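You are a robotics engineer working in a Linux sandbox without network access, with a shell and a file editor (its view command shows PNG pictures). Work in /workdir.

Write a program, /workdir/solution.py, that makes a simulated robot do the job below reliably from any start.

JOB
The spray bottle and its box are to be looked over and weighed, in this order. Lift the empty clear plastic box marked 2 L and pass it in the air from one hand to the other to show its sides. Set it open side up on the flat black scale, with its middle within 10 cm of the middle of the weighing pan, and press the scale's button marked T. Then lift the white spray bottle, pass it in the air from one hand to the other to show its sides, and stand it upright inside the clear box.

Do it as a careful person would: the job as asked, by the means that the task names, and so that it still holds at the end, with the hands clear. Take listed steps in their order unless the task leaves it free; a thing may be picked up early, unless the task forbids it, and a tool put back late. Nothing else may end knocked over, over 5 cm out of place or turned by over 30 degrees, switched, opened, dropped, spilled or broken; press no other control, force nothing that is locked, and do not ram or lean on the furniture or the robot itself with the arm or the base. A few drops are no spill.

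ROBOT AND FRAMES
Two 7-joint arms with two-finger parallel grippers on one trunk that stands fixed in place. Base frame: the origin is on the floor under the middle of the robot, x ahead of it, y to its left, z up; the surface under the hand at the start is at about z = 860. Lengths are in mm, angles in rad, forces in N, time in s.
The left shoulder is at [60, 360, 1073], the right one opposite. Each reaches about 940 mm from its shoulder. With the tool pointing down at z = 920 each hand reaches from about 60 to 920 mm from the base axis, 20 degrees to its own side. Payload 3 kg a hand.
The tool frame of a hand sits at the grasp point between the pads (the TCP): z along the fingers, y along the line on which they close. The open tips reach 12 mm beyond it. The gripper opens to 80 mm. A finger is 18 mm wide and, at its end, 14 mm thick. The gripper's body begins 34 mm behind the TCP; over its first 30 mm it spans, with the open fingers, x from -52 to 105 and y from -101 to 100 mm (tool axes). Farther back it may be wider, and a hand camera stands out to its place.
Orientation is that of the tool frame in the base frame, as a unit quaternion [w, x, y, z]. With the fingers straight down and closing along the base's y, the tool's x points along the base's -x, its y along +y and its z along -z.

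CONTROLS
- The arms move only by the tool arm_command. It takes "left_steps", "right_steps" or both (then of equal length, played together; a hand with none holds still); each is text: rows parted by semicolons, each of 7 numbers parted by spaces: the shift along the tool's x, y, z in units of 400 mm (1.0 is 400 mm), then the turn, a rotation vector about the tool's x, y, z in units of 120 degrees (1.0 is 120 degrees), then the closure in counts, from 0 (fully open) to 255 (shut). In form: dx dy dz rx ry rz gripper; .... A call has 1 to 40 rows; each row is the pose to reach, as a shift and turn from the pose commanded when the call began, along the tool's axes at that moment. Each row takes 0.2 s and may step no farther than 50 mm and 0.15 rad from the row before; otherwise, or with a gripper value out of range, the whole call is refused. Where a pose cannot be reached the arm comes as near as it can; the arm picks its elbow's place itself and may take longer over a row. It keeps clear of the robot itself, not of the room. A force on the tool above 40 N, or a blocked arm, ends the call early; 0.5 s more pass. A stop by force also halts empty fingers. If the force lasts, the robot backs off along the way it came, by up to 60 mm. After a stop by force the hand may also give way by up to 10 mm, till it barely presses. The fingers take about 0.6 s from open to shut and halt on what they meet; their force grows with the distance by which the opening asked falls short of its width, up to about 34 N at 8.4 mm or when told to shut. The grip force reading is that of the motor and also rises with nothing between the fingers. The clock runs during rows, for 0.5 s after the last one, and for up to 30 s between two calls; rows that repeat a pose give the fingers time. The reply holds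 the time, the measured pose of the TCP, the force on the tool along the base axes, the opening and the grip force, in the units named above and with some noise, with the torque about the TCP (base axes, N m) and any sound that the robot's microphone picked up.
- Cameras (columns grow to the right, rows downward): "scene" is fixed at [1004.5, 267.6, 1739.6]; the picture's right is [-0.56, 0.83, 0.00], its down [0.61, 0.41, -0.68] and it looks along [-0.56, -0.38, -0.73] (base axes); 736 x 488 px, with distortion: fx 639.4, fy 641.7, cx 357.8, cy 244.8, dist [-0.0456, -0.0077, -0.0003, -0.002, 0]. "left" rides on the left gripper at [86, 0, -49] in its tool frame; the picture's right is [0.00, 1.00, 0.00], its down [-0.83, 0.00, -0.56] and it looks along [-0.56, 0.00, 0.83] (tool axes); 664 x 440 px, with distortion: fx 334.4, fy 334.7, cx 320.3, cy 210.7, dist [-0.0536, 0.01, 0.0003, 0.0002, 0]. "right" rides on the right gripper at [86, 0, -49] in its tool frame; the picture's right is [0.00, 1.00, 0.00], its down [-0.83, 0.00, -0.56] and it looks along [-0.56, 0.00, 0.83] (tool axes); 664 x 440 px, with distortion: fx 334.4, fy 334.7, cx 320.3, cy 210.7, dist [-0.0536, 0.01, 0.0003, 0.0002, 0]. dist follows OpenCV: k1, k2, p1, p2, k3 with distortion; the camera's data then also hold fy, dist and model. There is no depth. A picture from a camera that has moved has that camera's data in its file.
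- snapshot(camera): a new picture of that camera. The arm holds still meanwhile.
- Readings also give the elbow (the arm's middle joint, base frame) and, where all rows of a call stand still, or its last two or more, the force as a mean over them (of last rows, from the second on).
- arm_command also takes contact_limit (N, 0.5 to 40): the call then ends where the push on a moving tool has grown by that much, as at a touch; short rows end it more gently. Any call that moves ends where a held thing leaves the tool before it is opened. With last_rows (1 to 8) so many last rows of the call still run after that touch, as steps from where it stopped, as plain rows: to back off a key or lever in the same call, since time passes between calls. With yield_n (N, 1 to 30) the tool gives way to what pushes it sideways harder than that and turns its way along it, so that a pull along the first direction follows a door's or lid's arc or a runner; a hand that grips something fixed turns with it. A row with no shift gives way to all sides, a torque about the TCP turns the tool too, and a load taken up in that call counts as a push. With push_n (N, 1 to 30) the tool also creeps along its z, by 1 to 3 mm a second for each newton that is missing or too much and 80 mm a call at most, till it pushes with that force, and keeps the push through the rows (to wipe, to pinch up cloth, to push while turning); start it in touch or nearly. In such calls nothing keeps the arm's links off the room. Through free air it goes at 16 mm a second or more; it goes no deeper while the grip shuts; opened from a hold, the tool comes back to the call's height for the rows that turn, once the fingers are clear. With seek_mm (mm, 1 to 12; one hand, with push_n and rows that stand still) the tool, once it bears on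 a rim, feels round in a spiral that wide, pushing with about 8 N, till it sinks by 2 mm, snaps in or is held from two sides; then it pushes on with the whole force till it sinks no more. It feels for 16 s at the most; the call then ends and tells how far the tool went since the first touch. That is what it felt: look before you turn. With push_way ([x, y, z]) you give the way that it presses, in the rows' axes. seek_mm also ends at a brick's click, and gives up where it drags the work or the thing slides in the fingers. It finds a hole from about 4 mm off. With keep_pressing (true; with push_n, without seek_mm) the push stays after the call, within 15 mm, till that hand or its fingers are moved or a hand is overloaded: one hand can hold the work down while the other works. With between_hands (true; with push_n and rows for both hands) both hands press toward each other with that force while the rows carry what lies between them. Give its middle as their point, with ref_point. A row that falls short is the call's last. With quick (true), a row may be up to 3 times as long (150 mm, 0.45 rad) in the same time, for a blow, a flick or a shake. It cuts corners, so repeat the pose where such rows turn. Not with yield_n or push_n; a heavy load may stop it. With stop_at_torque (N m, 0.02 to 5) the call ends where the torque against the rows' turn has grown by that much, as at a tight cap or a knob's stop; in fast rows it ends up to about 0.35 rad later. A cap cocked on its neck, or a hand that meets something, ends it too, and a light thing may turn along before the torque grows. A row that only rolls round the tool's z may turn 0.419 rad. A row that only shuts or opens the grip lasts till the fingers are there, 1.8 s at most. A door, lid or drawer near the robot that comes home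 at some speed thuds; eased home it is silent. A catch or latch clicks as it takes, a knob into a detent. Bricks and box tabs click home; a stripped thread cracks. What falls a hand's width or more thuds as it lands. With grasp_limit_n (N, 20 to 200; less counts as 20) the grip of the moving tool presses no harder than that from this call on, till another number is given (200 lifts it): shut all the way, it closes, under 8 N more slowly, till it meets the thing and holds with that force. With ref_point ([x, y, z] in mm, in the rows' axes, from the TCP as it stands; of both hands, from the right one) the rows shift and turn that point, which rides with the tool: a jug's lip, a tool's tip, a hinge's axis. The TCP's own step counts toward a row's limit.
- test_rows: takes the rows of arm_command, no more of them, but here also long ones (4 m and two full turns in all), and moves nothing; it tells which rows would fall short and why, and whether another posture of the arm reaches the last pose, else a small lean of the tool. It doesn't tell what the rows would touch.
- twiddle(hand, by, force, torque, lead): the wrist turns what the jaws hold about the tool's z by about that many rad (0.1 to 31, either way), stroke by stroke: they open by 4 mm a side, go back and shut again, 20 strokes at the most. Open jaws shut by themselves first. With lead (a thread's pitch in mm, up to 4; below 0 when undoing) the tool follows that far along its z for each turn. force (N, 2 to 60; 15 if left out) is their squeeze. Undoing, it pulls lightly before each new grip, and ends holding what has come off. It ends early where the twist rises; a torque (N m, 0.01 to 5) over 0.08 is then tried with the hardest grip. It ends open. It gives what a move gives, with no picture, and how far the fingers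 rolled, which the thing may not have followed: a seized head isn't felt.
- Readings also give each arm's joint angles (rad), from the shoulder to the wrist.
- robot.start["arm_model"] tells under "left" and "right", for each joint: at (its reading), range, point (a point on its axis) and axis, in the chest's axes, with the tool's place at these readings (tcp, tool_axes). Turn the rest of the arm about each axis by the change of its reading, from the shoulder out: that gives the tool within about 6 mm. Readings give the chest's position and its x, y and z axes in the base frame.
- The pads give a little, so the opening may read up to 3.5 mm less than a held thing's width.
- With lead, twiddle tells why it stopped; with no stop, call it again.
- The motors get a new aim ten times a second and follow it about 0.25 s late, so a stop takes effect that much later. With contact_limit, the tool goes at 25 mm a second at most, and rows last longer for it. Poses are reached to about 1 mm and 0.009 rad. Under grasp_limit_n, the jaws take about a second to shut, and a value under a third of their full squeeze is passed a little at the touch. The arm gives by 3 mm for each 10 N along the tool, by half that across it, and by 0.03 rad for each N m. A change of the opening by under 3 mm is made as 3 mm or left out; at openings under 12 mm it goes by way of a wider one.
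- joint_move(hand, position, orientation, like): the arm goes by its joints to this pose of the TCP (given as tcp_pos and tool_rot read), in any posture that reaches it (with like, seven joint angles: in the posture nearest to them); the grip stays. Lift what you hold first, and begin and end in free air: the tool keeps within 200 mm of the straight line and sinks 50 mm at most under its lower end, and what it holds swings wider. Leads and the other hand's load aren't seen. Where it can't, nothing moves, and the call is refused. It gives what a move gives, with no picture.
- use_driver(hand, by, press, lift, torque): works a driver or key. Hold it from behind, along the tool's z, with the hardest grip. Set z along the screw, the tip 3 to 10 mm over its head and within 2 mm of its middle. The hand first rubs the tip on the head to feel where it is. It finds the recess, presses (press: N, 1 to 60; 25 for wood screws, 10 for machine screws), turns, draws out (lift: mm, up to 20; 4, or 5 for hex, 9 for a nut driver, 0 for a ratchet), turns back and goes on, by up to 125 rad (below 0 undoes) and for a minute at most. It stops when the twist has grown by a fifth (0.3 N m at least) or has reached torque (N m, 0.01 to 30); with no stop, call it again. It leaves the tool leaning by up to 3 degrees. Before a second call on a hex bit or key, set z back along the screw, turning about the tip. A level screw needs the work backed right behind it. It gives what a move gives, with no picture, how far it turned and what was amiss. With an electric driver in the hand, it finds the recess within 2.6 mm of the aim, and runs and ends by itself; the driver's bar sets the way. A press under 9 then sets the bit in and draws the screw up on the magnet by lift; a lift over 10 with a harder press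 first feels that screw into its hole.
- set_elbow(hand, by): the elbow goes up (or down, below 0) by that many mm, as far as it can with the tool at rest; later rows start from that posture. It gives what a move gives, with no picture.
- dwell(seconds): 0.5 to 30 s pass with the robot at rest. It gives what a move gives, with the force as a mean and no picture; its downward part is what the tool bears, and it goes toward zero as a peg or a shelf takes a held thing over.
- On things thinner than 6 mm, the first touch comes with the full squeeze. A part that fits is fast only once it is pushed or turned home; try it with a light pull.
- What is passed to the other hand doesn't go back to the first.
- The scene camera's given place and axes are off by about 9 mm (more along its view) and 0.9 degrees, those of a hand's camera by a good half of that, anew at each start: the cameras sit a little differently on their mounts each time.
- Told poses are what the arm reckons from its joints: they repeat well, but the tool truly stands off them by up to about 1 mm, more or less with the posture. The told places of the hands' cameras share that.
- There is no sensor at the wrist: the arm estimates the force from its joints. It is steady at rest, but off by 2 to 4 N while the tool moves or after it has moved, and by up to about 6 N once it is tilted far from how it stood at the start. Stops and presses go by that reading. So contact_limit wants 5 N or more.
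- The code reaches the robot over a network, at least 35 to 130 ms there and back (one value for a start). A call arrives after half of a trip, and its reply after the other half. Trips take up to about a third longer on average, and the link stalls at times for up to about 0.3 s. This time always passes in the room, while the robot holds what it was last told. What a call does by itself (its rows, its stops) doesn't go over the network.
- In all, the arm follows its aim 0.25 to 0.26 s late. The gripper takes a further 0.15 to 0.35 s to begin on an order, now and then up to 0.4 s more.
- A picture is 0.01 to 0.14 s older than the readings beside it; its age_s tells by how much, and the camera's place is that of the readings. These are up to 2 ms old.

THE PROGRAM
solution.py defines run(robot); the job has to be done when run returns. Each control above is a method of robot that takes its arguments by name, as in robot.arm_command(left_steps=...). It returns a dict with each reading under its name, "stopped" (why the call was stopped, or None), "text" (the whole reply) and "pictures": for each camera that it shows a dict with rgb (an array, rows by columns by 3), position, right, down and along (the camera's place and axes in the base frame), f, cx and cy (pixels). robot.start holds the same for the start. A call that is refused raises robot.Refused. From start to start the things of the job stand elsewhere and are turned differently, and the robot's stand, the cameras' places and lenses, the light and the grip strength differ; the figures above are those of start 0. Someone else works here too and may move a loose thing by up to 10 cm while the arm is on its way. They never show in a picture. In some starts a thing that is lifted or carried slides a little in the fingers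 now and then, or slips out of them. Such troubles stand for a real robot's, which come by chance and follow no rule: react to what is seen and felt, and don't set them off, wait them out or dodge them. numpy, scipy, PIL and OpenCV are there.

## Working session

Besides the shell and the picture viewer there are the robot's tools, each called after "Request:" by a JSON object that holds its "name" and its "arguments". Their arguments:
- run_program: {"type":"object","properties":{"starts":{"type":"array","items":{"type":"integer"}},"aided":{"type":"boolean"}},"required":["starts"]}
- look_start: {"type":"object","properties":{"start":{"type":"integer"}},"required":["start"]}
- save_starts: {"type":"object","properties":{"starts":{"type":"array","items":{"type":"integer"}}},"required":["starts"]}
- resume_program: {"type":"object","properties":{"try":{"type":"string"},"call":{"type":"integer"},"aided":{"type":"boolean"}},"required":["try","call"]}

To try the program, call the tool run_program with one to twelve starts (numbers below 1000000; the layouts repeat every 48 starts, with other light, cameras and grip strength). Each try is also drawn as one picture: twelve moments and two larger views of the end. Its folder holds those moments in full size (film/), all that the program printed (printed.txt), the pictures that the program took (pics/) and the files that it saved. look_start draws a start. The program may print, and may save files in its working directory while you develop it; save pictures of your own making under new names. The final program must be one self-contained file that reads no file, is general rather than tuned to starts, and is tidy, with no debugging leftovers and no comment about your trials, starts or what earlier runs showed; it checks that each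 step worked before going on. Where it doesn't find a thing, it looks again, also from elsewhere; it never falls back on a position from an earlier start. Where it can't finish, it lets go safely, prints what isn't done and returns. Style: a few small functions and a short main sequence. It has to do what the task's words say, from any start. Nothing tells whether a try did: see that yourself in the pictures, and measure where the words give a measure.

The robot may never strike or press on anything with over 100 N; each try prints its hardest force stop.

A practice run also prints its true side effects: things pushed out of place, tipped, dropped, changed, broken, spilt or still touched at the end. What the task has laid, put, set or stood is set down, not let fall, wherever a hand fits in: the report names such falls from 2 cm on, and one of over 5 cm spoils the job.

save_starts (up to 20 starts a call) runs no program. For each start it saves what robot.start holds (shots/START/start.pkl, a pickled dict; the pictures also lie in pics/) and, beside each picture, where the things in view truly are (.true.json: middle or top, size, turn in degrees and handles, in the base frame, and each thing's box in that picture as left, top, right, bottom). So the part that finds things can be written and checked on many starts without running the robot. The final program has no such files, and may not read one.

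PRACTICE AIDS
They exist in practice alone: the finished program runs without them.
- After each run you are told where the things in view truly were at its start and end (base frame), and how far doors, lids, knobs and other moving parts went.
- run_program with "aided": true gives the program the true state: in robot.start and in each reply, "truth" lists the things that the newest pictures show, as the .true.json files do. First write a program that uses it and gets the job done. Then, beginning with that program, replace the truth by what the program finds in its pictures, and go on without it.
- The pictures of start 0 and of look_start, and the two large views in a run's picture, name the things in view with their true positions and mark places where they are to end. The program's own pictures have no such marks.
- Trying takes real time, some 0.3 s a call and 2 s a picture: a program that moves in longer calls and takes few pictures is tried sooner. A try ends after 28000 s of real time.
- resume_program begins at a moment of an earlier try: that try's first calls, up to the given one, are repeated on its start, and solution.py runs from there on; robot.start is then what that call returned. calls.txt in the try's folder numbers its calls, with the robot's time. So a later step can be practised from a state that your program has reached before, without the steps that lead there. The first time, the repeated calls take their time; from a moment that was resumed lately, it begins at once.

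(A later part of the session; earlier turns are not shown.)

Request:
{"name": "run_program", "arguments": {"starts": [1,2,3,4,5,6,7,8,9,10,29,42], "aided": true}}

```text
start 1: the program ran to its end; ended at 132 s after 90 calls; force stops 0; side effects: none; picture: runs/009_start1/film.png
truly, at the start (base frame, mm): finished parts box middle [492.0, 172.0, 901.0], turned 65.0 degrees; bench scale pan top [783.0, -100.0, 878.0], turned -90.0 degrees; bench scale tare button middle [679.0, -155.0, 879.0], slid to -0.0 (shut 0.0, open 2.0); spray bottle middle [559.0, -164.0, 995.0], turned -78.0 degrees; tray top [492.0, 172.0, 864.0], turned 65.0 degrees; spray bottle trigger middle [552.0, -128.0, 1085.0], turned to -0.0 degrees (shut 0.0, open 20.0); thick printed peg middle [655.0, 155.0, 875.0], turned -90.0 degrees; filament scrap middle [683.0, -228.0, 861.0], turned -60.0 degrees; printed peg middle [670.0, 205.0, 875.0], turned -90.0 degrees; index card middle [680.0, 335.0, 861.0], turned -94.0 degrees; printed hook middle [681.0, 84.0, 864.0], turned -140.0 degrees; print head middle [891.0, -402.0, 1080.0], slid to 90.0 (shut 0.0, open 100.0); bench scale middle [765.0, -100.0, 869.0], turned -90.0 degrees; printer file button middle [752.0, -394.0, 889.0], slid to -0.0 (shut 0.0, open 2.0); printed hook middle [751.0, 171.0, 864.0], turned -65.0 degrees; printer heat button middle [752.0, -426.0, 889.0], slid to -0.0 (shut 0.0, open 2.0)
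truly, at the end (base frame, mm): finished parts box middle [785.0, -70.0, 919.0], turned 125.0 degrees; bench scale pan top [783.0, -100.0, 878.0], turned -90.0 degrees; bench scale tare button middle [679.0, -155.0, 879.0], slid to -0.0 (shut 0.0, open 2.0); spray bottle middle [775.0, -55.0, 1017.0], turned 135.0 degrees; tray top [785.0, -70.0, 882.0], turned 125.0 degrees; spray bottle trigger middle [801.0, -81.0, 1107.0], turned to -0.0 degrees (shut 0.0, open 20.0); printed hook middle [681.0, 84.0, 864.0], turned -140.0 degrees; printed test cube middle [760.0, 65.0, 870.0], turned -75.0 degrees; thick printed peg middle [655.0, 155.0, 875.0], turned -90.0 degrees; bench scale middle [765.0, -100.0, 869.0], turned -90.0 degrees; printed hook middle [751.0, 171.0, 864.0], turned -65.0 degrees; printed peg middle [670.0, 205.0, 875.0], turned -90.0 degrees; washer middle [905.0, 95.0, 875.0], turned -90.0 degrees; parts dish middle [930.0, 100.0, 881.0], turned -90.0 degrees; lid middle [1060.0, -60.0, 1070.0], turned -90.0 degrees; nut middle [940.0, 120.0, 878.0], turned -80.0 degrees
truly, parts that move: bench scale tare button slides from 0 (shut) to 2 (open) mm: -0 at the start, -0 to 1.3 on the way, -0 at the end; spray bottle trigger turns from 0 (shut) to 20 (open) degrees: -0 at the start, -0 to -0 on the way, -0 at the end; print head slides from 0 (shut) to 100 (open) mm: 90 at the start, 90 to 90 on the way, 90 at the end; printer file button slides from 0 (shut) to 2 (open) mm: -0 at the start, -0 to -0 on the way, -0 at the end; printer heat button slides from 0 (shut) to 2 (open) mm: -0 at the start, -0 to -0 on the way, -0 at the end; printer print button slides from 0 (shut) to 2 (open) mm: -0 at the start, -0 to -0 on the way, -0 at the end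; printer power switch turns from -11 (shut) to 11 (open) degrees: -11 at the start, -11 to -11 on the way, -11 at the end; print bed slides from -32 (shut) to 32 (open) mm: 0 at the start, 0 to 0 on the way, 0 at the end

start 2: the program ran to its end; ended at 128 s after 90 calls; force stops 0; side effects: none; picture: runs/009_start2/film.png
truly, at the start (base frame, mm): finished parts box middle [521.0, 216.0, 901.0], turned 85.0 degrees; bench scale pan top [783.0, -150.0, 878.0], turned -90.0 degrees; bench scale tare button middle [679.0, -205.0, 879.0], slid to -0.0 (shut 0.0, open 2.0); spray bottle middle [492.0, -66.0, 995.0], turned -33.0 degrees; tray top [521.0, 216.0, 864.0], turned 85.0 degrees; spray bottle trigger middle [461.0, -46.0, 1085.0], turned to -0.0 degrees (shut 0.0, open 20.0); index card middle [680.0, 285.0, 861.0], turned -94.0 degrees; printed peg middle [670.0, 155.0, 875.0], turned -90.0 degrees; thick printed peg middle [655.0, 105.0, 875.0], turned -90.0 degrees; printed base plate middle [785.0, 265.0, 866.0], turned -86.0 degrees; index card middle [685.0, 435.0, 861.0], turned -87.0 degrees; printed hook middle [751.0, 121.0, 864.0], turned -65.0 degrees; filament scrap middle [683.0, -278.0, 861.0], turned -60.0 degrees; printed hook middle [681.0, 34.0, 864.0], turned -140.0 degrees; index card middle [790.0, 430.0, 861.0], turned -97.0 degrees; bench scale middle [765.0, -150.0, 869.0], turned -90.0 degrees
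truly, at the end (base frame, mm): finished parts box middle [786.0, -121.0, 919.0], turned 125.0 degrees; bench scale pan top [783.0, -150.0, 878.0], turned -90.0 degrees; bench scale tare button middle [679.0, -205.0, 879.0], slid to -0.0 (shut 0.0, open 2.0); spray bottle middle [771.0, -106.0, 1017.0], turned 135.0 degrees; tray top [786.0, -121.0, 882.0], turned 125.0 degrees; spray bottle trigger middle [797.0, -132.0, 1107.0], turned to -0.0 degrees (shut 0.0, open 20.0); printed hook middle [681.0, 34.0, 864.0], turned -140.0 degrees; printed test cube middle [760.0, 15.0, 870.0], turned -75.0 degrees; thick printed peg middle [655.0, 105.0, 875.0], turned -90.0 degrees; bench scale middle [765.0, -150.0, 869.0], turned -90.0 degrees; printed hook middle [751.0, 121.0, 864.0], turned -65.0 degrees; printed peg middle [670.0, 155.0, 875.0], turned -90.0 degrees; washer middle [905.0, 45.0, 875.0], turned -90.0 degrees; parts dish middle [930.0, 50.0, 881.0], turned -90.0 degrees; lid middle [1060.0, -110.0, 1070.0], turned -90.0 degrees; nut middle [940.0, 70.0, 878.0], turned -80.0 degrees
truly, parts that move: bench scale tare button slides from 0 (shut) to 2 (open) mm: -0 at the start, -0 to 1.5 on the way, -0 at the end; spray bottle trigger turns from 0 (shut) to 20 (open) degrees: -0 at the start, -0 to -0 on the way, -0 at the end; printer power switch turns from -11 (shut) to 11 (open) degrees: -11 at the start, -11 to -11 on the way, -11 at the end; printer print button slides from 0 (shut) to 2 (open) mm: -0 at the start, -0 to -0 on the way, -0 at the end; print head slides from 0 (shut) to 100 (open) mm: 90 at the start, 90 to 90 on the way, 90 at the end; print bed slides from -32 (shut) to 32 (open) mm: 0 at the start, 0 to 0 on the way, 0 at the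 end; printer spool turns from 0 (shut) to 360 (open) degrees: -0 at the start, -0 to -0 on the way, -0 at the end; printer carriage slides from -55 (shut) to 30 (open) mm: 0 at the start, 0 to 0 on the way, 0 at the end

start 3: the program ran to its end; ended at 127 s after 90 calls; force stops 0; side effects: none; picture: runs/009_start3/film.png
truly, at the start (base frame, mm): finished parts box middle [450.0, 278.0, 901.0], turned -80.0 degrees; bench scale pan top [733.0, -150.0, 878.0], turned -90.0 degrees; bench scale tare button middle [629.0, -205.0, 879.0], slid to -0.0 (shut 0.0, open 2.0); spray bottle middle [410.0, -257.0, 995.0], turned -180.0 degrees; tray top [450.0, 278.0, 864.0], turned -80.0 degrees; spray bottle trigger middle [447.0, -258.0, 1085.0], turned to -0.0 degrees (shut 0.0, open 20.0); printed peg middle [620.0, 155.0, 875.0], turned -90.0 degrees; index card middle [630.0, 285.0, 861.0], turned -94.0 degrees; thick printed peg middle [605.0, 105.0, 875.0], turned -90.0 degrees; filament scrap middle [633.0, -278.0, 861.0], turned -60.0 degrees; printed base plate middle [735.0, 265.0, 866.0], turned -86.0 degrees; printed hook middle [701.0, 121.0, 864.0], turned -65.0 degrees; index card middle [635.0, 435.0, 861.0], turned -87.0 degrees; printed hook middle [631.0, 34.0, 864.0], turned -140.0 degrees; bench scale middle [715.0, -150.0, 869.0], turned -90.0 degrees; printed test cube middle [710.0, 15.0, 870.0], turned -75.0 degrees
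truly, at the end (base frame, mm): finished parts box middle [738.0, -122.0, 919.0], turned -55.0 degrees; bench scale tare button middle [629.0, -205.0, 879.0], slid to -0.0 (shut 0.0, open 2.0); spray bottle middle [725.0, -103.0, 1017.0], turned 135.0 degrees; spray bottle trigger middle [751.0, -129.0, 1107.0], turned to -0.0 degrees (shut 0.0, open 20.0); printed hook middle [631.0, 34.0, 864.0], turned -140.0 degrees; printed test cube middle [710.0, 15.0, 870.0], turned -75.0 degrees; thick printed peg middle [605.0, 105.0, 875.0], turned -90.0 degrees; bench scale middle [715.0, -150.0, 869.0], turned -90.0 degrees; printed hook middle [701.0, 121.0, 864.0], turned -65.0 degrees; printed peg middle [620.0, 155.0, 875.0], turned -90.0 degrees; parts dish middle [880.0, 50.0, 881.0], turned -90.0 degrees; lid middle [1010.0, -110.0, 1070.0], turned -90.0 degrees; filament scrap middle [633.0, -278.0, 861.0], turned -60.0 degrees; printed base plate middle [735.0, 265.0, 866.0], turned -86.0 degrees; index card middle [630.0, 285.0, 861.0], turned -94.0 degrees; water bottle middle [1010.0, -110.0, 966.0], turned -90.0 degrees
truly, parts that move: bench scale tare button slides from 0 (shut) to 2 (open) mm: -0 at the start, -0 to 1.5 on the way, -0 at the end; spray bottle trigger turns from 0 (shut) to 20 (open) degrees: -0 at the start, -0 to -0 on the way, -0 at the end; print head slides from 0 (shut) to 100 (open) mm: 90 at the start, 90 to 90 on the way, 90 at the end; printer file button slides from 0 (shut) to 2 (open) mm: -0 at the start, -0 to -0 on the way, -0 at the end; printer heat button slides from 0 (shut) to 2 (open) mm: -0 at the start, -0 to -0 on the way, -0 at the end; printer print button slides from 0 (shut) to 2 (open) mm: -0 at the start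, -0 to -0 on the way, -0 at the end; printer power switch turns from -11 (shut) to 11 (open) degrees: -11 at the start, -11 to -11 on the way, -11 at the end; print bed slides from -32 (shut) to 32 (open) mm: 0 at the start, 0 to 0 on the way, 0 at the end

start 4: the program ran to its end; ended at 131 s after 90 calls; force stops 0; side effects: none; picture: runs/009_start4/film.png
truly, at the start (base frame, mm): finished parts box middle [538.0, 1.0, 901.0], turned -99.0 degrees; bench scale pan top [833.0, -150.0, 878.0], turned -90.0 degrees; bench scale tare button middle [729.0, -205.0, 879.0], slid to -0.0 (shut 0.0, open 2.0); spray bottle middle [535.0, -225.0, 995.0], turned 56.0 degrees; tray top [538.0, 1.0, 864.0], turned -99.0 degrees; spray bottle trigger middle [514.0, -256.0, 1085.0], turned to -0.0 degrees (shut 0.0, open 20.0); thick printed peg middle [705.0, 105.0, 875.0], turned -90.0 degrees; printed peg middle [720.0, 155.0, 875.0], turned -90.0 degrees; printed hook middle [731.0, 34.0, 864.0], turned -140.0 degrees; index card middle [730.0, 285.0, 861.0], turned -94.0 degrees
truly, at the end (base frame, mm): finished parts box middle [835.0, -120.0, 919.0], turned -55.0 degrees; bench scale tare button middle [729.0, -205.0, 879.0], slid to -0.0 (shut 0.0, open 2.0); spray bottle middle [823.0, -101.0, 1017.0], turned 135.0 degrees; spray bottle trigger middle [849.0, -127.0, 1107.0], turned to -0.0 degrees (shut 0.0, open 20.0); printed hook middle [731.0, 34.0, 864.0], turned -140.0 degrees; printed test cube middle [810.0, 15.0, 870.0], turned -75.0 degrees; thick printed peg middle [705.0, 105.0, 875.0], turned -90.0 degrees; bench scale middle [815.0, -150.0, 869.0], turned -90.0 degrees; printed hook middle [801.0, 121.0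, 864.0], turned -65.0 degrees; printed peg middle [720.0, 155.0, 875.0], turned -90.0 degrees; washer middle [955.0, 45.0, 875.0], turned -90.0 degrees; parts dish middle [980.0, 50.0, 881.0], turned -90.0 degrees; lid middle [1110.0, -110.0, 1070.0], turned -90.0 degrees; nut middle [990.0, 70.0, 878.0], turned -80.0 degrees; nut middle [1002.0, 30.0, 878.0], turned -50.0 degrees; filament scrap middle [733.0, -278.0, 861.0], turned -60.0 degrees
truly, parts that move: bench scale tare button slides from 0 (shut) to 2 (open) mm: -0 at the start, -0 to 1 on the way, -0 at the end; spray bottle trigger turns from 0 (shut) to 20 (open) degrees: -0 at the start, -0 to -0 on the way, -0 at the end; printer file button slides from 0 (shut) to 2 (open) mm: -0 at the start, -0 to -0 on the way, -0 at the end; print head slides from 0 (shut) to 100 (open) mm: 90 at the start, 90 to 90 on the way, 90 at the end; print bed slides from -32 (shut) to 32 (open) mm: 0 at the start, 0 to 0 on the way, 0 at the end; printer spool turns from 0 (shut) to 360 (open) degrees: -0 at the start, -0 to -0 on the way, -0 at the end; printer carriage slides from -55 (shut) to 30 (open) mm: 0 at the start, 0 to 0 on the way, 0 at the end; printer power switch turns from -11 (shut) to 11 (open) degrees: -11 at the start, -11 to -11 on the way, -11 at the end

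start 5: the program ran to its end; ended at 140 s after 91 calls; force stops 0; side effects: none; picture: runs/009_start5/film.png
truly, at the start (base frame, mm): finished parts box middle [475.0, 127.0, 901.0], turned -63.0 degrees; bench scale pan top [783.0, -150.0, 878.0], turned -90.0 degrees; bench scale tare button middle [679.0, -205.0, 879.0], slid to -0.0 (shut 0.0, open 2.0); spray bottle middle [529.0, -299.0, 995.0], turned -92.0 degrees; tray top [475.0, 127.0, 864.0], turned -63.0 degrees; spray bottle trigger middle [531.0, -262.0, 1085.0], turned to -0.0 degrees (shut 0.0, open 20.0); thick printed peg middle [655.0, 105.0, 875.0], turned -90.0 degrees; printed peg middle [670.0, 155.0, 875.0], turned -90.0 degrees; printed hook middle [681.0, 34.0, 864.0], turned -140.0 degrees; filament scrap middle [683.0, -278.0, 861.0], turned -60.0 degrees; printed hook middle [751.0, 121.0, 864.0], turned -65.0 degrees; index card middle [680.0, 285.0, 861.0], turned -94.0 degrees; printed test cube middle [760.0, 15.0, 870.0], turned -75.0 degrees; printed base plate middle [785.0, 265.0, 866.0], turned -86.0 degrees; printer file button middle [752.0, -444.0, 889.0], slid to -0.0 (shut 0.0, open 2.0); printer heat button middle [752.0, -476.0, 889.0], slid to -0.0 (shut 0.0, open 2.0)
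truly, at the end (base frame, mm): finished parts box middle [790.0, -124.0, 919.0], turned -55.0 degrees; bench scale pan top [783.0, -150.0, 878.0], turned -90.0 degrees; bench scale tare button middle [679.0, -205.0, 879.0], slid to -0.0 (shut 0.0, open 2.0); spray bottle middle [776.0, -106.0, 1017.0], turned 135.0 degrees; spray bottle trigger middle [802.0, -131.0, 1107.0], turned to -0.0 degrees (shut 0.0, open 20.0); printed hook middle [681.0, 34.0, 864.0], turned -140.0 degrees; printed test cube middle [760.0, 15.0, 870.0], turned -75.0 degrees; thick printed peg middle [655.0, 105.0, 875.0], turned -90.0 degrees; bench scale middle [765.0, -150.0, 869.0], turned -90.0 degrees; printed hook middle [751.0, 121.0, 864.0], turned -65.0 degrees; printed peg middle [670.0, 155.0, 875.0], turned -90.0 degrees; washer middle [905.0, 45.0, 875.0], turned -90.0 degrees; parts dish middle [930.0, 50.0, 881.0], turned -90.0 degrees; nut middle [940.0, 70.0, 878.0], turned -80.0 degrees; nut middle [952.0, 30.0, 878.0], turned -50.0 degrees; lid middle [1060.0, -110.0, 1070.0], turned -90.0 degrees
truly, parts that move: bench scale tare button slides from 0 (shut) to 2 (open) mm: -0 at the start, -0 to 1.5 on the way, -0 at the end; spray bottle trigger turns from 0 (shut) to 20 (open) degrees: -0 at the start, -0 to -0 on the way, -0 at the end; printer file button slides from 0 (shut) to 2 (open) mm: -0 at the start, -0 to -0 on the way, -0 at the end; printer heat button slides from 0 (shut) to 2 (open) mm: -0 at the start, -0 to -0 on the way, -0 at the end; print head slides from 0 (shut) to 100 (open) mm: 90 at the start, 90 to 90 on the way, 90 at the end; printer print button slides from 0 (shut) to 2 (open) mm: -0 at the start, -0 to -0 on the way, -0 at the end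; printer power switch turns from -11 (shut) to 11 (open) degrees: -11 at the start, -11 to -11 on the way, -11 at the end; print bed slides from -32 (shut) to 32 (open) mm: 0 at the start, 0 to 0 on the way, 0 at the end

start 6: the program ran to its end; ended at 137 s after 91 calls; force stops 0; side effects: none; picture: runs/009_start6/film.png
truly, at the start (base frame, mm): finished parts box middle [453.0, -48.0, 901.0], turned 91.0 degrees; bench scale pan top [733.0, -150.0, 878.0], turned -90.0 degrees; bench scale tare button middle [629.0, -205.0, 879.0], slid to -0.0 (shut 0.0, open 2.0); spray bottle middle [378.0, -325.0, 995.0], turned 180.0 degrees; tray top [453.0, -48.0, 864.0], turned 91.0 degrees; spray bottle trigger middle [415.0, -325.0, 1085.0], turned to -0.0 degrees (shut 0.0, open 20.0); thick printed peg middle [605.0, 105.0, 875.0], turned -90.0 degrees; printer file button middle [702.0, -444.0, 889.0], slid to -0.0 (shut 0.0, open 2.0); printed peg middle [620.0, 155.0, 875.0], turned -90.0 degrees; printer heat button middle [702.0, -476.0, 889.0], slid to -0.0 (shut 0.0, open 2.0); filament scrap middle [633.0, -278.0, 861.0], turned -60.0 degrees; printer print button middle [702.0, -508.0, 889.0], slid to -0.0 (shut 0.0, open 2.0); printed hook middle [631.0, 34.0, 864.0], turned -140.0 degrees; printer power switch middle [701.0, -548.0, 888.0], turned to -11.0 degrees (shut -11.0, open 11.0); print head middle [841.0, -451.0, 1080.0], slid to 90.0 (shut 0.0, open 100.0); printed hook middle [701.0, 121.0, 864.0], turned -65.0 degrees
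truly, at the end (base frame, mm): finished parts box middle [740.0, -124.0, 919.0], turned 124.0 degrees; bench scale pan top [733.0, -150.0, 878.0], turned -90.0 degrees; bench scale tare button middle [629.0, -205.0, 879.0], slid to -0.0 (shut 0.0, open 2.0); spray bottle middle [725.0, -102.0, 1017.0], turned 135.0 degrees; spray bottle trigger middle [751.0, -128.0, 1107.0], turned to -0.0 degrees (shut 0.0, open 20.0); printed hook middle [631.0, 34.0, 864.0], turned -140.0 degrees; printed test cube middle [710.0, 15.0, 870.0], turned -75.0 degrees; thick printed peg middle [605.0, 105.0, 875.0], turned -90.0 degrees; bench scale middle [715.0, -150.0, 869.0], turned -90.0 degrees; printed hook middle [701.0, 121.0, 864.0], turned -65.0 degrees; printed peg middle [620.0, 155.0, 875.0], turned -90.0 degrees; washer middle [855.0, 45.0, 875.0], turned -90.0 degrees; parts dish middle [880.0, 50.0, 881.0], turned -90.0 degrees; nut middle [890.0, 70.0, 878.0], turned -80.0 degrees; lid middle [1010.0, -110.0, 1070.0], turned -90.0 degrees; nut middle [902.0, 30.0, 878.0], turned -50.0 degrees
truly, parts that move: bench scale tare button slides from 0 (shut) to 2 (open) mm: -0 at the start, -0 to 0.9 on the way, -0 at the end; spray bottle trigger turns from 0 (shut) to 20 (open) degrees: -0 at the start, -0 to -0 on the way, -0 at the end; printer file button slides from 0 (shut) to 2 (open) mm: -0 at the start, -0 to -0 on the way, -0 at the end; printer heat button slides from 0 (shut) to 2 (open) mm: -0 at the start, -0 to -0 on the way, -0 at the end; printer print button slides from 0 (shut) to 2 (open) mm: -0 at the start, -0 to -0 on the way, -0 at the end; printer power switch turns from -11 (shut) to 11 (open) degrees: -11 at the start, -11 to -11 on the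 way, -11 at the end; print head slides from 0 (shut) to 100 (open) mm: 90 at the start, 90 to 90 on the way, 90 at the end; printer spool turns from 0 (shut) to 360 (open) degrees: -0 at the start, -0 to -0 on the way, -0 at the end

start 7: the program ran to its end; ended at 134 s after 91 calls; force stops 0; side effects: none; picture: runs/009_start7/film.png
truly, at the start (base frame, mm): finished parts box middle [442.0, 250.0, 901.0], turned -13.0 degrees; bench scale pan top [733.0, -150.0, 878.0], turned -90.0 degrees; bench scale tare button middle [629.0, -205.0, 879.0], slid to -0.0 (shut 0.0, open 2.0); spray bottle middle [564.0, -312.0, 995.0], turned -82.0 degrees; tray top [442.0, 250.0, 864.0], turned -13.0 degrees; spray bottle trigger middle [559.0, -275.0, 1085.0], turned to -0.0 degrees (shut 0.0, open 20.0); filament scrap middle [633.0, -278.0, 861.0], turned -60.0 degrees; bench scale middle [715.0, -150.0, 869.0], turned -90.0 degrees; print head middle [841.0, -452.0, 1080.0], slid to 90.0 (shut 0.0, open 100.0); printer file button middle [702.0, -444.0, 889.0], slid to -0.0 (shut 0.0, open 2.0); printed peg middle [620.0, 155.0, 875.0], turned -90.0 degrees; thick printed peg middle [605.0, 105.0, 875.0], turned -90.0 degrees; printer heat button middle [702.0, -476.0, 889.0], slid to -0.0 (shut 0.0, open 2.0); filament scrap middle [809.0, -252.0, 861.0], turned 20.0 degrees; index card middle [630.0, 285.0, 861.0], turned -94.0 degrees; printer print button middle [702.0, -508.0, 889.0], slid to -0.0 (shut 0.0, open 2.0)
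truly, at the end (base frame, mm): finished parts box middle [736.0, -121.0, 919.0], turned 125.0 degrees; bench scale pan top [733.0, -150.0, 878.0], turned -90.0 degrees; bench scale tare button middle [629.0, -205.0, 879.0], slid to -0.0 (shut 0.0, open 2.0); spray bottle middle [724.0, -103.0, 1017.0], turned 135.0 degrees; spray bottle trigger middle [750.0, -129.0, 1107.0], turned to -0.0 degrees (shut 0.0, open 20.0); printed hook middle [631.0, 34.0, 864.0], turned -140.0 degrees; printed test cube middle [710.0, 15.0, 870.0], turned -75.0 degrees; thick printed peg middle [605.0, 105.0, 875.0], turned -90.0 degrees; bench scale middle [715.0, -150.0, 869.0], turned -90.0 degrees; printed hook middle [701.0, 121.0, 864.0], turned -65.0 degrees; printed peg middle [620.0, 155.0, 875.0], turned -90.0 degrees; washer middle [855.0, 45.0, 875.0], turned -90.0 degrees; parts dish middle [880.0, 50.0, 881.0], turned -90.0 degrees; nut middle [890.0, 70.0, 878.0], turned -80.0 degrees; nut middle [902.0, 30.0, 878.0], turned -50.0 degrees; lid middle [1010.0, -110.0, 1070.0], turned -90.0 degrees
truly, parts that move: bench scale tare button slides from 0 (shut) to 2 (open) mm: -0 at the start, -0 to 1.1 on the way, -0 at the end; spray bottle trigger turns from 0 (shut) to 20 (open) degrees: -0 at the start, -0 to -0 on the way, -0 at the end; print head slides from 0 (shut) to 100 (open) mm: 90 at the start, 90 to 90 on the way, 90 at the end; printer file button slides from 0 (shut) to 2 (open) mm: -0 at the start, -0 to -0 on the way, -0 at the end; printer heat button slides from 0 (shut) to 2 (open) mm: -0 at the start, -0 to -0 on the way, -0 at the end; printer print button slides from 0 (shut) to 2 (open) mm: -0 at the start, -0 to -0 on the way, -0 at the end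; print bed slides from -32 (shut) to 32 (open) mm: 0 at the start, 0 to 0 on the way, 0 at the end; printer carriage slides from -55 (shut) to 30 (open) mm: 0 at the start, 0 to 0 on the way, 0 at the end

start 8: the program ran to its end; ended at 130 s after 90 calls; force stops 0; side effects: none; picture: runs/009_start8/film.png
truly, at the start (base frame, mm): finished parts box middle [473.0, 191.0, 901.0], turned 173.0 degrees; bench scale pan top [783.0, -100.0, 878.0], turned -90.0 degrees; bench scale tare button middle [679.0, -155.0, 879.0], slid to -0.0 (shut 0.0, open 2.0); spray bottle middle [567.0, 8.0, 995.0], turned 2.0 degrees; tray top [473.0, 191.0, 864.0], turned 173.0 degrees; spray bottle trigger middle [530.0, 7.0, 1085.0], turned to -0.0 degrees (shut 0.0, open 20.0); printed peg middle [670.0, 205.0, 875.0], turned -90.0 degrees; thick printed peg middle [655.0, 155.0, 875.0], turned -90.0 degrees; filament scrap middle [683.0, -228.0, 861.0], turned -60.0 degrees; index card middle [680.0, 335.0, 861.0], turned -94.0 degrees; bench scale middle [765.0, -100.0, 869.0], turned -90.0 degrees; printed hook middle [681.0, 84.0, 864.0], turned -140.0 degrees; printed hook middle [751.0, 171.0, 864.0], turned -65.0 degrees; printed base plate middle [785.0, 315.0, 866.0], turned -86.0 degrees; print head middle [891.0, -402.0, 1080.0], slid to 90.0 (shut 0.0, open 100.0); printer file button middle [752.0, -394.0, 889.0], slid to -0.0 (shut 0.0, open 2.0)
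truly, at the end (base frame, mm): finished parts box middle [788.0, -72.0, 919.0], turned -55.0 degrees; bench scale pan top [783.0, -100.0, 878.0], turned -90.0 degrees; bench scale tare button middle [679.0, -155.0, 879.0], slid to -0.0 (shut 0.0, open 2.0); spray bottle middle [776.0, -53.0, 1017.0], turned 135.0 degrees; spray bottle trigger middle [802.0, -79.0, 1107.0], turned to -0.0 degrees (shut 0.0, open 20.0); printed hook middle [681.0, 84.0, 864.0], turned -140.0 degrees; printed test cube middle [760.0, 65.0, 870.0], turned -75.0 degrees; thick printed peg middle [655.0, 155.0, 875.0], turned -90.0 degrees; bench scale middle [765.0, -100.0, 869.0], turned -90.0 degrees; printed hook middle [751.0, 171.0, 864.0], turned -65.0 degrees; printed peg middle [670.0, 205.0, 875.0], turned -90.0 degrees; parts dish middle [930.0, 100.0, 881.0], turned -90.0 degrees; lid middle [1060.0, -60.0, 1070.0], turned -90.0 degrees; filament scrap middle [683.0, -228.0, 861.0], turned -60.0 degrees; index card middle [680.0, 335.0, 861.0], turned -94.0 degrees; water bottle middle [1060.0, -60.0, 966.0], turned -90.0 degrees
truly, parts that move: bench scale tare button slides from 0 (shut) to 2 (open) mm: -0 at the start, -0 to 1.7 on the way, -0 at the end; spray bottle trigger turns from 0 (shut) to 20 (open) degrees: -0 at the start, -0 to -0 on the way, -0 at the end; print head slides from 0 (shut) to 100 (open) mm: 90 at the start, 90 to 90 on the way, 90 at the end; printer file button slides from 0 (shut) to 2 (open) mm: -0 at the start, -0 to -0 on the way, -0 at the end; printer power switch turns from -11 (shut) to 11 (open) degrees: -11 at the start, -11 to -11 on the way, -11 at the end; printer heat button slides from 0 (shut) to 2 (open) mm: -0 at the start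, -0 to -0 on the way, -0 at the end; print bed slides from -32 (shut) to 32 (open) mm: 0 at the start, 0 to 0 on the way, 0 at the end; printer carriage slides from -55 (shut) to 30 (open) mm: 0 at the start, 0 to 0 on the way, 0 at the end

start 9: the program ran to its end; ended at 129 s after 90 calls; force stops 0; side effects: none; picture: runs/009_start9/film.png
truly, at the start (base frame, mm): finished parts box middle [545.0, 81.0, 901.0], turned 71.0 degrees; bench scale pan top [833.0, -150.0, 878.0], turned -90.0 degrees; bench scale tare button middle [729.0, -205.0, 879.0], slid to -0.0 (shut 0.0, open 2.0); spray bottle middle [459.0, -155.0, 995.0], turned -70.0 degrees; tray top [545.0, 81.0, 864.0], turned 71.0 degrees; spray bottle trigger middle [446.0, -120.0, 1085.0], turned to -0.0 degrees (shut 0.0, open 20.0); filament scrap middle [733.0, -278.0, 861.0], turned -60.0 degrees; thick printed peg middle [705.0, 105.0, 875.0], turned -90.0 degrees; printed peg middle [720.0, 155.0, 875.0], turned -90.0 degrees; printer file button middle [802.0, -444.0, 889.0], slid to -0.0 (shut 0.0, open 2.0); printer heat button middle [802.0, -476.0, 889.0], slid to -0.0 (shut 0.0, open 2.0); printed hook middle [731.0, 34.0, 864.0], turned -140.0 degrees; printer print button middle [802.0, -508.0, 889.0], slid to -0.0 (shut 0.0, open 2.0); print head middle [941.0, -451.0, 1080.0], slid to 90.0 (shut 0.0, open 100.0); printer power switch middle [801.0, -548.0, 888.0], turned to -11.0 degrees (shut -11.0, open 11.0); index card middle [730.0, 285.0, 861.0], turned -94.0 degrees
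truly, at the end (base frame, mm): finished parts box middle [836.0, -122.0, 919.0], turned 125.0 degrees; bench scale tare button middle [729.0, -205.0, 879.0], slid to -0.0 (shut 0.0, open 2.0); spray bottle middle [820.0, -102.0, 1017.0], turned 135.0 degrees; tray top [836.0, -122.0, 882.0], turned 125.0 degrees; spray bottle trigger middle [846.0, -128.0, 1107.0], turned to -0.0 degrees (shut 0.0, open 20.0); printed hook middle [731.0, 34.0, 864.0], turned -140.0 degrees; printed test cube middle [810.0, 15.0, 870.0], turned -75.0 degrees; thick printed peg middle [705.0, 105.0, 875.0], turned -90.0 degrees; bench scale middle [815.0, -150.0, 869.0], turned -90.0 degrees; printed hook middle [801.0, 121.0, 864.0], turned -65.0 degrees; printed peg middle [720.0, 155.0, 875.0], turned -90.0 degrees; washer middle [955.0, 45.0, 875.0], turned -90.0 degrees; parts dish middle [980.0, 50.0, 881.0], turned -90.0 degrees; lid middle [1110.0, -110.0, 1070.0], turned -90.0 degrees; filament scrap middle [733.0, -278.0, 861.0], turned -60.0 degrees; filament scrap middle [909.0, -252.0, 861.0], turned 20.0 degrees
truly, parts that move: bench scale tare button slides from 0 (shut) to 2 (open) mm: -0 at the start, -0 to 1.4 on the way, -0 at the end; spray bottle trigger turns from 0 (shut) to 20 (open) degrees: -0 at the start, -0 to -0 on the way, -0 at the end; printer file button slides from 0 (shut) to 2 (open) mm: -0 at the start, -0 to -0 on the way, -0 at the end; printer heat button slides from 0 (shut) to 2 (open) mm: -0 at the start, -0 to -0 on the way, -0 at the end; printer print button slides from 0 (shut) to 2 (open) mm: -0 at the start, -0 to -0 on the way, -0 at the end; print head slides from 0 (shut) to 100 (open) mm: 90 at the start, 90 to 90 on the way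, 90 at the end; printer power switch turns from -11 (shut) to 11 (open) degrees: -11 at the start, -11 to -11 on the way, -11 at the end; print bed slides from -32 (shut) to 32 (open) mm: 0 at the start, 0 to 0 on the way, 0 at the end

start 10: the program ran to its end; ended at 128 s after 90 calls; force stops 0; side effects: none; picture: runs/009_start10/film.png
truly, at the start (base frame, mm): finished parts box middle [430.0, 308.0, 901.0], turned 56.0 degrees; bench scale pan top [733.0, -150.0, 878.0], turned -90.0 degrees; bench scale tare button middle [629.0, -205.0, 879.0], slid to -0.0 (shut 0.0, open 2.0); spray bottle middle [419.0, -247.0, 995.0], turned -2.0 degrees; tray top [430.0, 308.0, 864.0], turned 56.0 degrees; spray bottle trigger middle [383.0, -246.0, 1085.0], turned to -0.0 degrees (shut 0.0, open 20.0); printed peg middle [620.0, 155.0, 875.0], turned -90.0 degrees; index card middle [630.0, 285.0, 861.0], turned -94.0 degrees; thick printed peg middle [605.0, 105.0, 875.0], turned -90.0 degrees; filament scrap middle [633.0, -278.0, 861.0], turned -60.0 degrees; printed base plate middle [735.0, 265.0, 866.0], turned -86.0 degrees; printed hook middle [701.0, 121.0, 864.0], turned -65.0 degrees; printed hook middle [631.0, 34.0, 864.0], turned -140.0 degrees; bench scale middle [715.0, -150.0, 869.0], turned -90.0 degrees; index card middle [635.0, 435.0, 861.0], turned -87.0 degrees; printer file button middle [702.0, -444.0, 889.0], slid to -0.0 (shut 0.0, open 2.0)
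truly, at the end (base frame, mm): finished parts box middle [740.0, -122.0, 919.0], turned 125.0 degrees; bench scale tare button middle [629.0, -205.0, 879.0], slid to -0.0 (shut 0.0, open 2.0); spray bottle middle [728.0, -106.0, 1017.0], turned 135.0 degrees; tray top [740.0, -122.0, 882.0], turned 125.0 degrees; spray bottle trigger middle [754.0, -132.0, 1107.0], turned to -0.0 degrees (shut 0.0, open 20.0); printed hook middle [631.0, 34.0, 864.0], turned -140.0 degrees; printed test cube middle [710.0, 15.0, 870.0], turned -75.0 degrees; thick printed peg middle [605.0, 105.0, 875.0], turned -90.0 degrees; bench scale middle [715.0, -150.0, 869.0], turned -90.0 degrees; printed hook middle [701.0, 121.0, 864.0], turned -65.0 degrees; printed peg middle [620.0, 155.0, 875.0], turned -90.0 degrees; washer middle [855.0, 45.0, 875.0], turned -90.0 degrees; parts dish middle [880.0, 50.0, 881.0], turned -90.0 degrees; lid middle [1010.0, -110.0, 1070.0], turned -90.0 degrees; nut middle [890.0, 70.0, 878.0], turned -80.0 degrees; nut middle [902.0, 30.0, 878.0], turned -50.0 degrees
truly, parts that move: bench scale tare button slides from 0 (shut) to 2 (open) mm: -0 at the start, -0 to 1.4 on the way, -0 at the end; spray bottle trigger turns from 0 (shut) to 20 (open) degrees: -0 at the start, -0 to -0 on the way, -0 at the end; printer file button slides from 0 (shut) to 2 (open) mm: -0 at the start, -0 to -0 on the way, -0 at the end; print head slides from 0 (shut) to 100 (open) mm: 90 at the start, 90 to 90 on the way, 90 at the end; printer heat button slides from 0 (shut) to 2 (open) mm: -0 at the start, -0 to -0 on the way, -0 at the end; printer print button slides from 0 (shut) to 2 (open) mm: -0 at the start, -0 to -0 on the way, -0 at the end; printer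 power switch turns from -11 (shut) to 11 (open) degrees: -11 at the start, -11 to -11 on the way, -11 at the end; print bed slides from -32 (shut) to 32 (open) mm: 0 at the start, 0 to 0 on the way, 0 at the end

start 29: the program ran to its end; ended at 138 s after 91 calls; force stops 0; side effects: none; picture: runs/009_start29/film.png
truly, at the start (base frame, mm): finished parts box middle [557.0, 76.0, 901.0], turned -75.0 degrees; bench scale pan top [833.0, -200.0, 878.0], turned -90.0 degrees; bench scale tare button middle [729.0, -255.0, 879.0], slid to -0.0 (shut 0.0, open 2.0); spray bottle middle [648.0, -291.0, 995.0], turned -82.0 degrees; tray top [557.0, 76.0, 864.0], turned -75.0 degrees; spray bottle trigger middle [642.0, -254.0, 1085.0], turned to -0.0 degrees (shut 0.0, open 20.0); printed peg middle [720.0, 105.0, 875.0], turned -90.0 degrees; thick printed peg middle [705.0, 55.0, 875.0], turned -90.0 degrees; filament scrap middle [733.0, -328.0, 861.0], turned -60.0 degrees; index card middle [730.0, 235.0, 861.0], turned -94.0 degrees; printed hook middle [731.0, -16.0, 864.0], turned -140.0 degrees
truly, at the end (base frame, mm): finished parts box middle [839.0, -173.0, 919.0], turned -55.0 degrees; bench scale tare button middle [729.0, -255.0, 879.0], slid to -0.0 (shut 0.0, open 2.0); spray bottle middle [823.0, -155.0, 1017.0], turned 135.0 degrees; spray bottle trigger middle [848.0, -181.0, 1107.0], turned to -0.0 degrees (shut 0.0, open 20.0); printed hook middle [731.0, -16.0, 864.0], turned -140.0 degrees; printed test cube middle [810.0, -35.0, 870.0], turned -75.0 degrees; thick printed peg middle [705.0, 55.0, 875.0], turned -90.0 degrees; bench scale middle [815.0, -200.0, 869.0], turned -90.0 degrees; printed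 hook middle [801.0, 71.0, 864.0], turned -65.0 degrees; printed peg middle [720.0, 105.0, 875.0], turned -90.0 degrees; washer middle [955.0, -5.0, 875.0], turned -90.0 degrees; parts dish middle [980.0, 0.0, 881.0], turned -90.0 degrees; lid middle [1110.0, -160.0, 1070.0], turned -90.0 degrees; nut middle [990.0, 20.0, 878.0], turned -80.0 degrees; nut middle [1002.0, -20.0, 878.0], turned -50.0 degrees; filament scrap middle [733.0, -328.0, 861.0], turned -60.0 degrees
truly, parts that move: bench scale tare button slides from 0 (shut) to 2 (open) mm: -0 at the start, -0 to 1.1 on the way, -0 at the end; spray bottle trigger turns from 0 (shut) to 20 (open) degrees: -0 at the start, -0 to -0 on the way, -0 at the end; print head slides from 0 (shut) to 100 (open) mm: 90 at the start, 90 to 90 on the way, 90 at the end; printer file button slides from 0 (shut) to 2 (open) mm: -0 at the start, -0 to -0 on the way, -0 at the end; printer heat button slides from 0 (shut) to 2 (open) mm: -0 at the start, -0 to -0 on the way, -0 at the end; printer spool turns from 0 (shut) to 360 (open) degrees: -0 at the start, -0 to -0 on the way, -0 at the end; print bed slides from -32 (shut) to 32 (open) mm: 0 at the start, 0 to 0 on the way, 0 at the end; printer print button slides from 0 (shut) to 2 (open) mm: -0 at the start, -0 to -0 on the way, -0 at the end

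start 42: the program ran to its end; ended at 137 s after 92 calls; force stops 0; side effects: none; picture: runs/009_start42/film.png
truly, at the start (base frame, mm): finished parts box middle [537.0, 294.0, 901.0], turned 156.0 degrees; bench scale pan top [833.0, -200.0, 878.0], turned -90.0 degrees; bench scale tare button middle [729.0, -255.0, 879.0], slid to -0.0 (shut 0.0, open 2.0); spray bottle middle [588.0, 80.0, 995.0], turned -133.0 degrees; tray top [537.0, 294.0, 864.0], turned 156.0 degrees; spray bottle trigger middle [613.0, 107.0, 1085.0], turned to -0.0 degrees (shut 0.0, open 20.0); index card middle [730.0, 235.0, 861.0], turned -94.0 degrees; filament scrap middle [733.0, -328.0, 861.0], turned -60.0 degrees; printed peg middle [720.0, 105.0, 875.0], turned -90.0 degrees; printed hook middle [731.0, -16.0, 864.0], turned -140.0 degrees; thick printed peg middle [705.0, 55.0, 875.0], turned -90.0 degrees; bench scale middle [815.0, -200.0, 869.0], turned -90.0 degrees; index card middle [735.0, 385.0, 861.0], turned -87.0 degrees; printed base plate middle [835.0, 215.0, 866.0], turned -86.0 degrees; printed test cube middle [810.0, -35.0, 870.0], turned -75.0 degrees; printed hook middle [801.0, 71.0, 864.0], turned -65.0 degrees
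truly, at the end (base frame, mm): finished parts box middle [836.0, -172.0, 919.0], turned 125.0 degrees; bench scale tare button middle [729.0, -255.0, 879.0], slid to -0.0 (shut 0.0, open 2.0); spray bottle middle [826.0, -150.0, 1017.0], turned 135.0 degrees; tray top [836.0, -172.0, 882.0], turned 125.0 degrees; spray bottle trigger middle [852.0, -176.0, 1107.0], turned to -0.0 degrees (shut 0.0, open 20.0); printed hook middle [731.0, -16.0, 864.0], turned -140.0 degrees; printed test cube middle [810.0, -35.0, 870.0], turned -75.0 degrees; thick printed peg middle [705.0, 55.0, 875.0], turned -90.0 degrees; bench scale middle [815.0, -200.0, 869.0], turned -90.0 degrees; printed hook middle [801.0, 71.0, 864.0], turned -65.0 degrees; printed peg middle [720.0, 105.0, 875.0], turned -90.0 degrees; washer middle [955.0, -5.0, 875.0], turned -90.0 degrees; parts dish middle [980.0, 0.0, 881.0], turned -90.0 degrees; nut middle [990.0, 20.0, 878.0], turned -80.0 degrees; nut middle [1002.0, -20.0, 878.0], turned -50.0 degrees; lid middle [1110.0, -160.0, 1070.0], turned -90.0 degrees
truly, parts that move: bench scale tare button slides from 0 (shut) to 2 (open) mm: -0 at the start, -0 to 1.4 on the way, -0 at the end; spray bottle trigger turns from 0 (shut) to 20 (open) degrees: -0 at the start, -0 to -0 on the way, -0 at the end; print head slides from 0 (shut) to 100 (open) mm: 90 at the start, 90 to 90 on the way, 90 at the end; print bed slides from -32 (shut) to 32 (open) mm: 0 at the start, 0 to 0 on the way, 0 at the end; printer carriage slides from -55 (shut) to 30 (open) mm: 0 at the start, 0 to 0 on the way, 0 at the end; printer spool turns from 0 (shut) to 360 (open) degrees: -0 at the start, -0 to -0 on the way, -0 at the end; printer power switch turns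 from -11 (shut) to 11 (open) degrees: -11 at the start, -11 to -11 on the way, -11 at the end; printer print button slides from 0 (shut) to 2 (open) mm: -0 at the start, -0 to -0 on the way, -0 at the end
```

```bash
cd /workdir && ls && ls dev runs | head -80
```

```text
__pycache__
dev
out
pics
runs
shots
solution.py
start0
dev:
aided1.py
aided2.py
common.py
kin.py
lib0.py
lib1.py
t1.py
t2.py

runs:
004_start29
005_start0
006_start0
007_start0
008_start0
009_start1
009_start10
009_start2
009_start29
009_start3
009_start4
009_start42
009_start5
009_start6
009_start7
009_start8
009_start9
```

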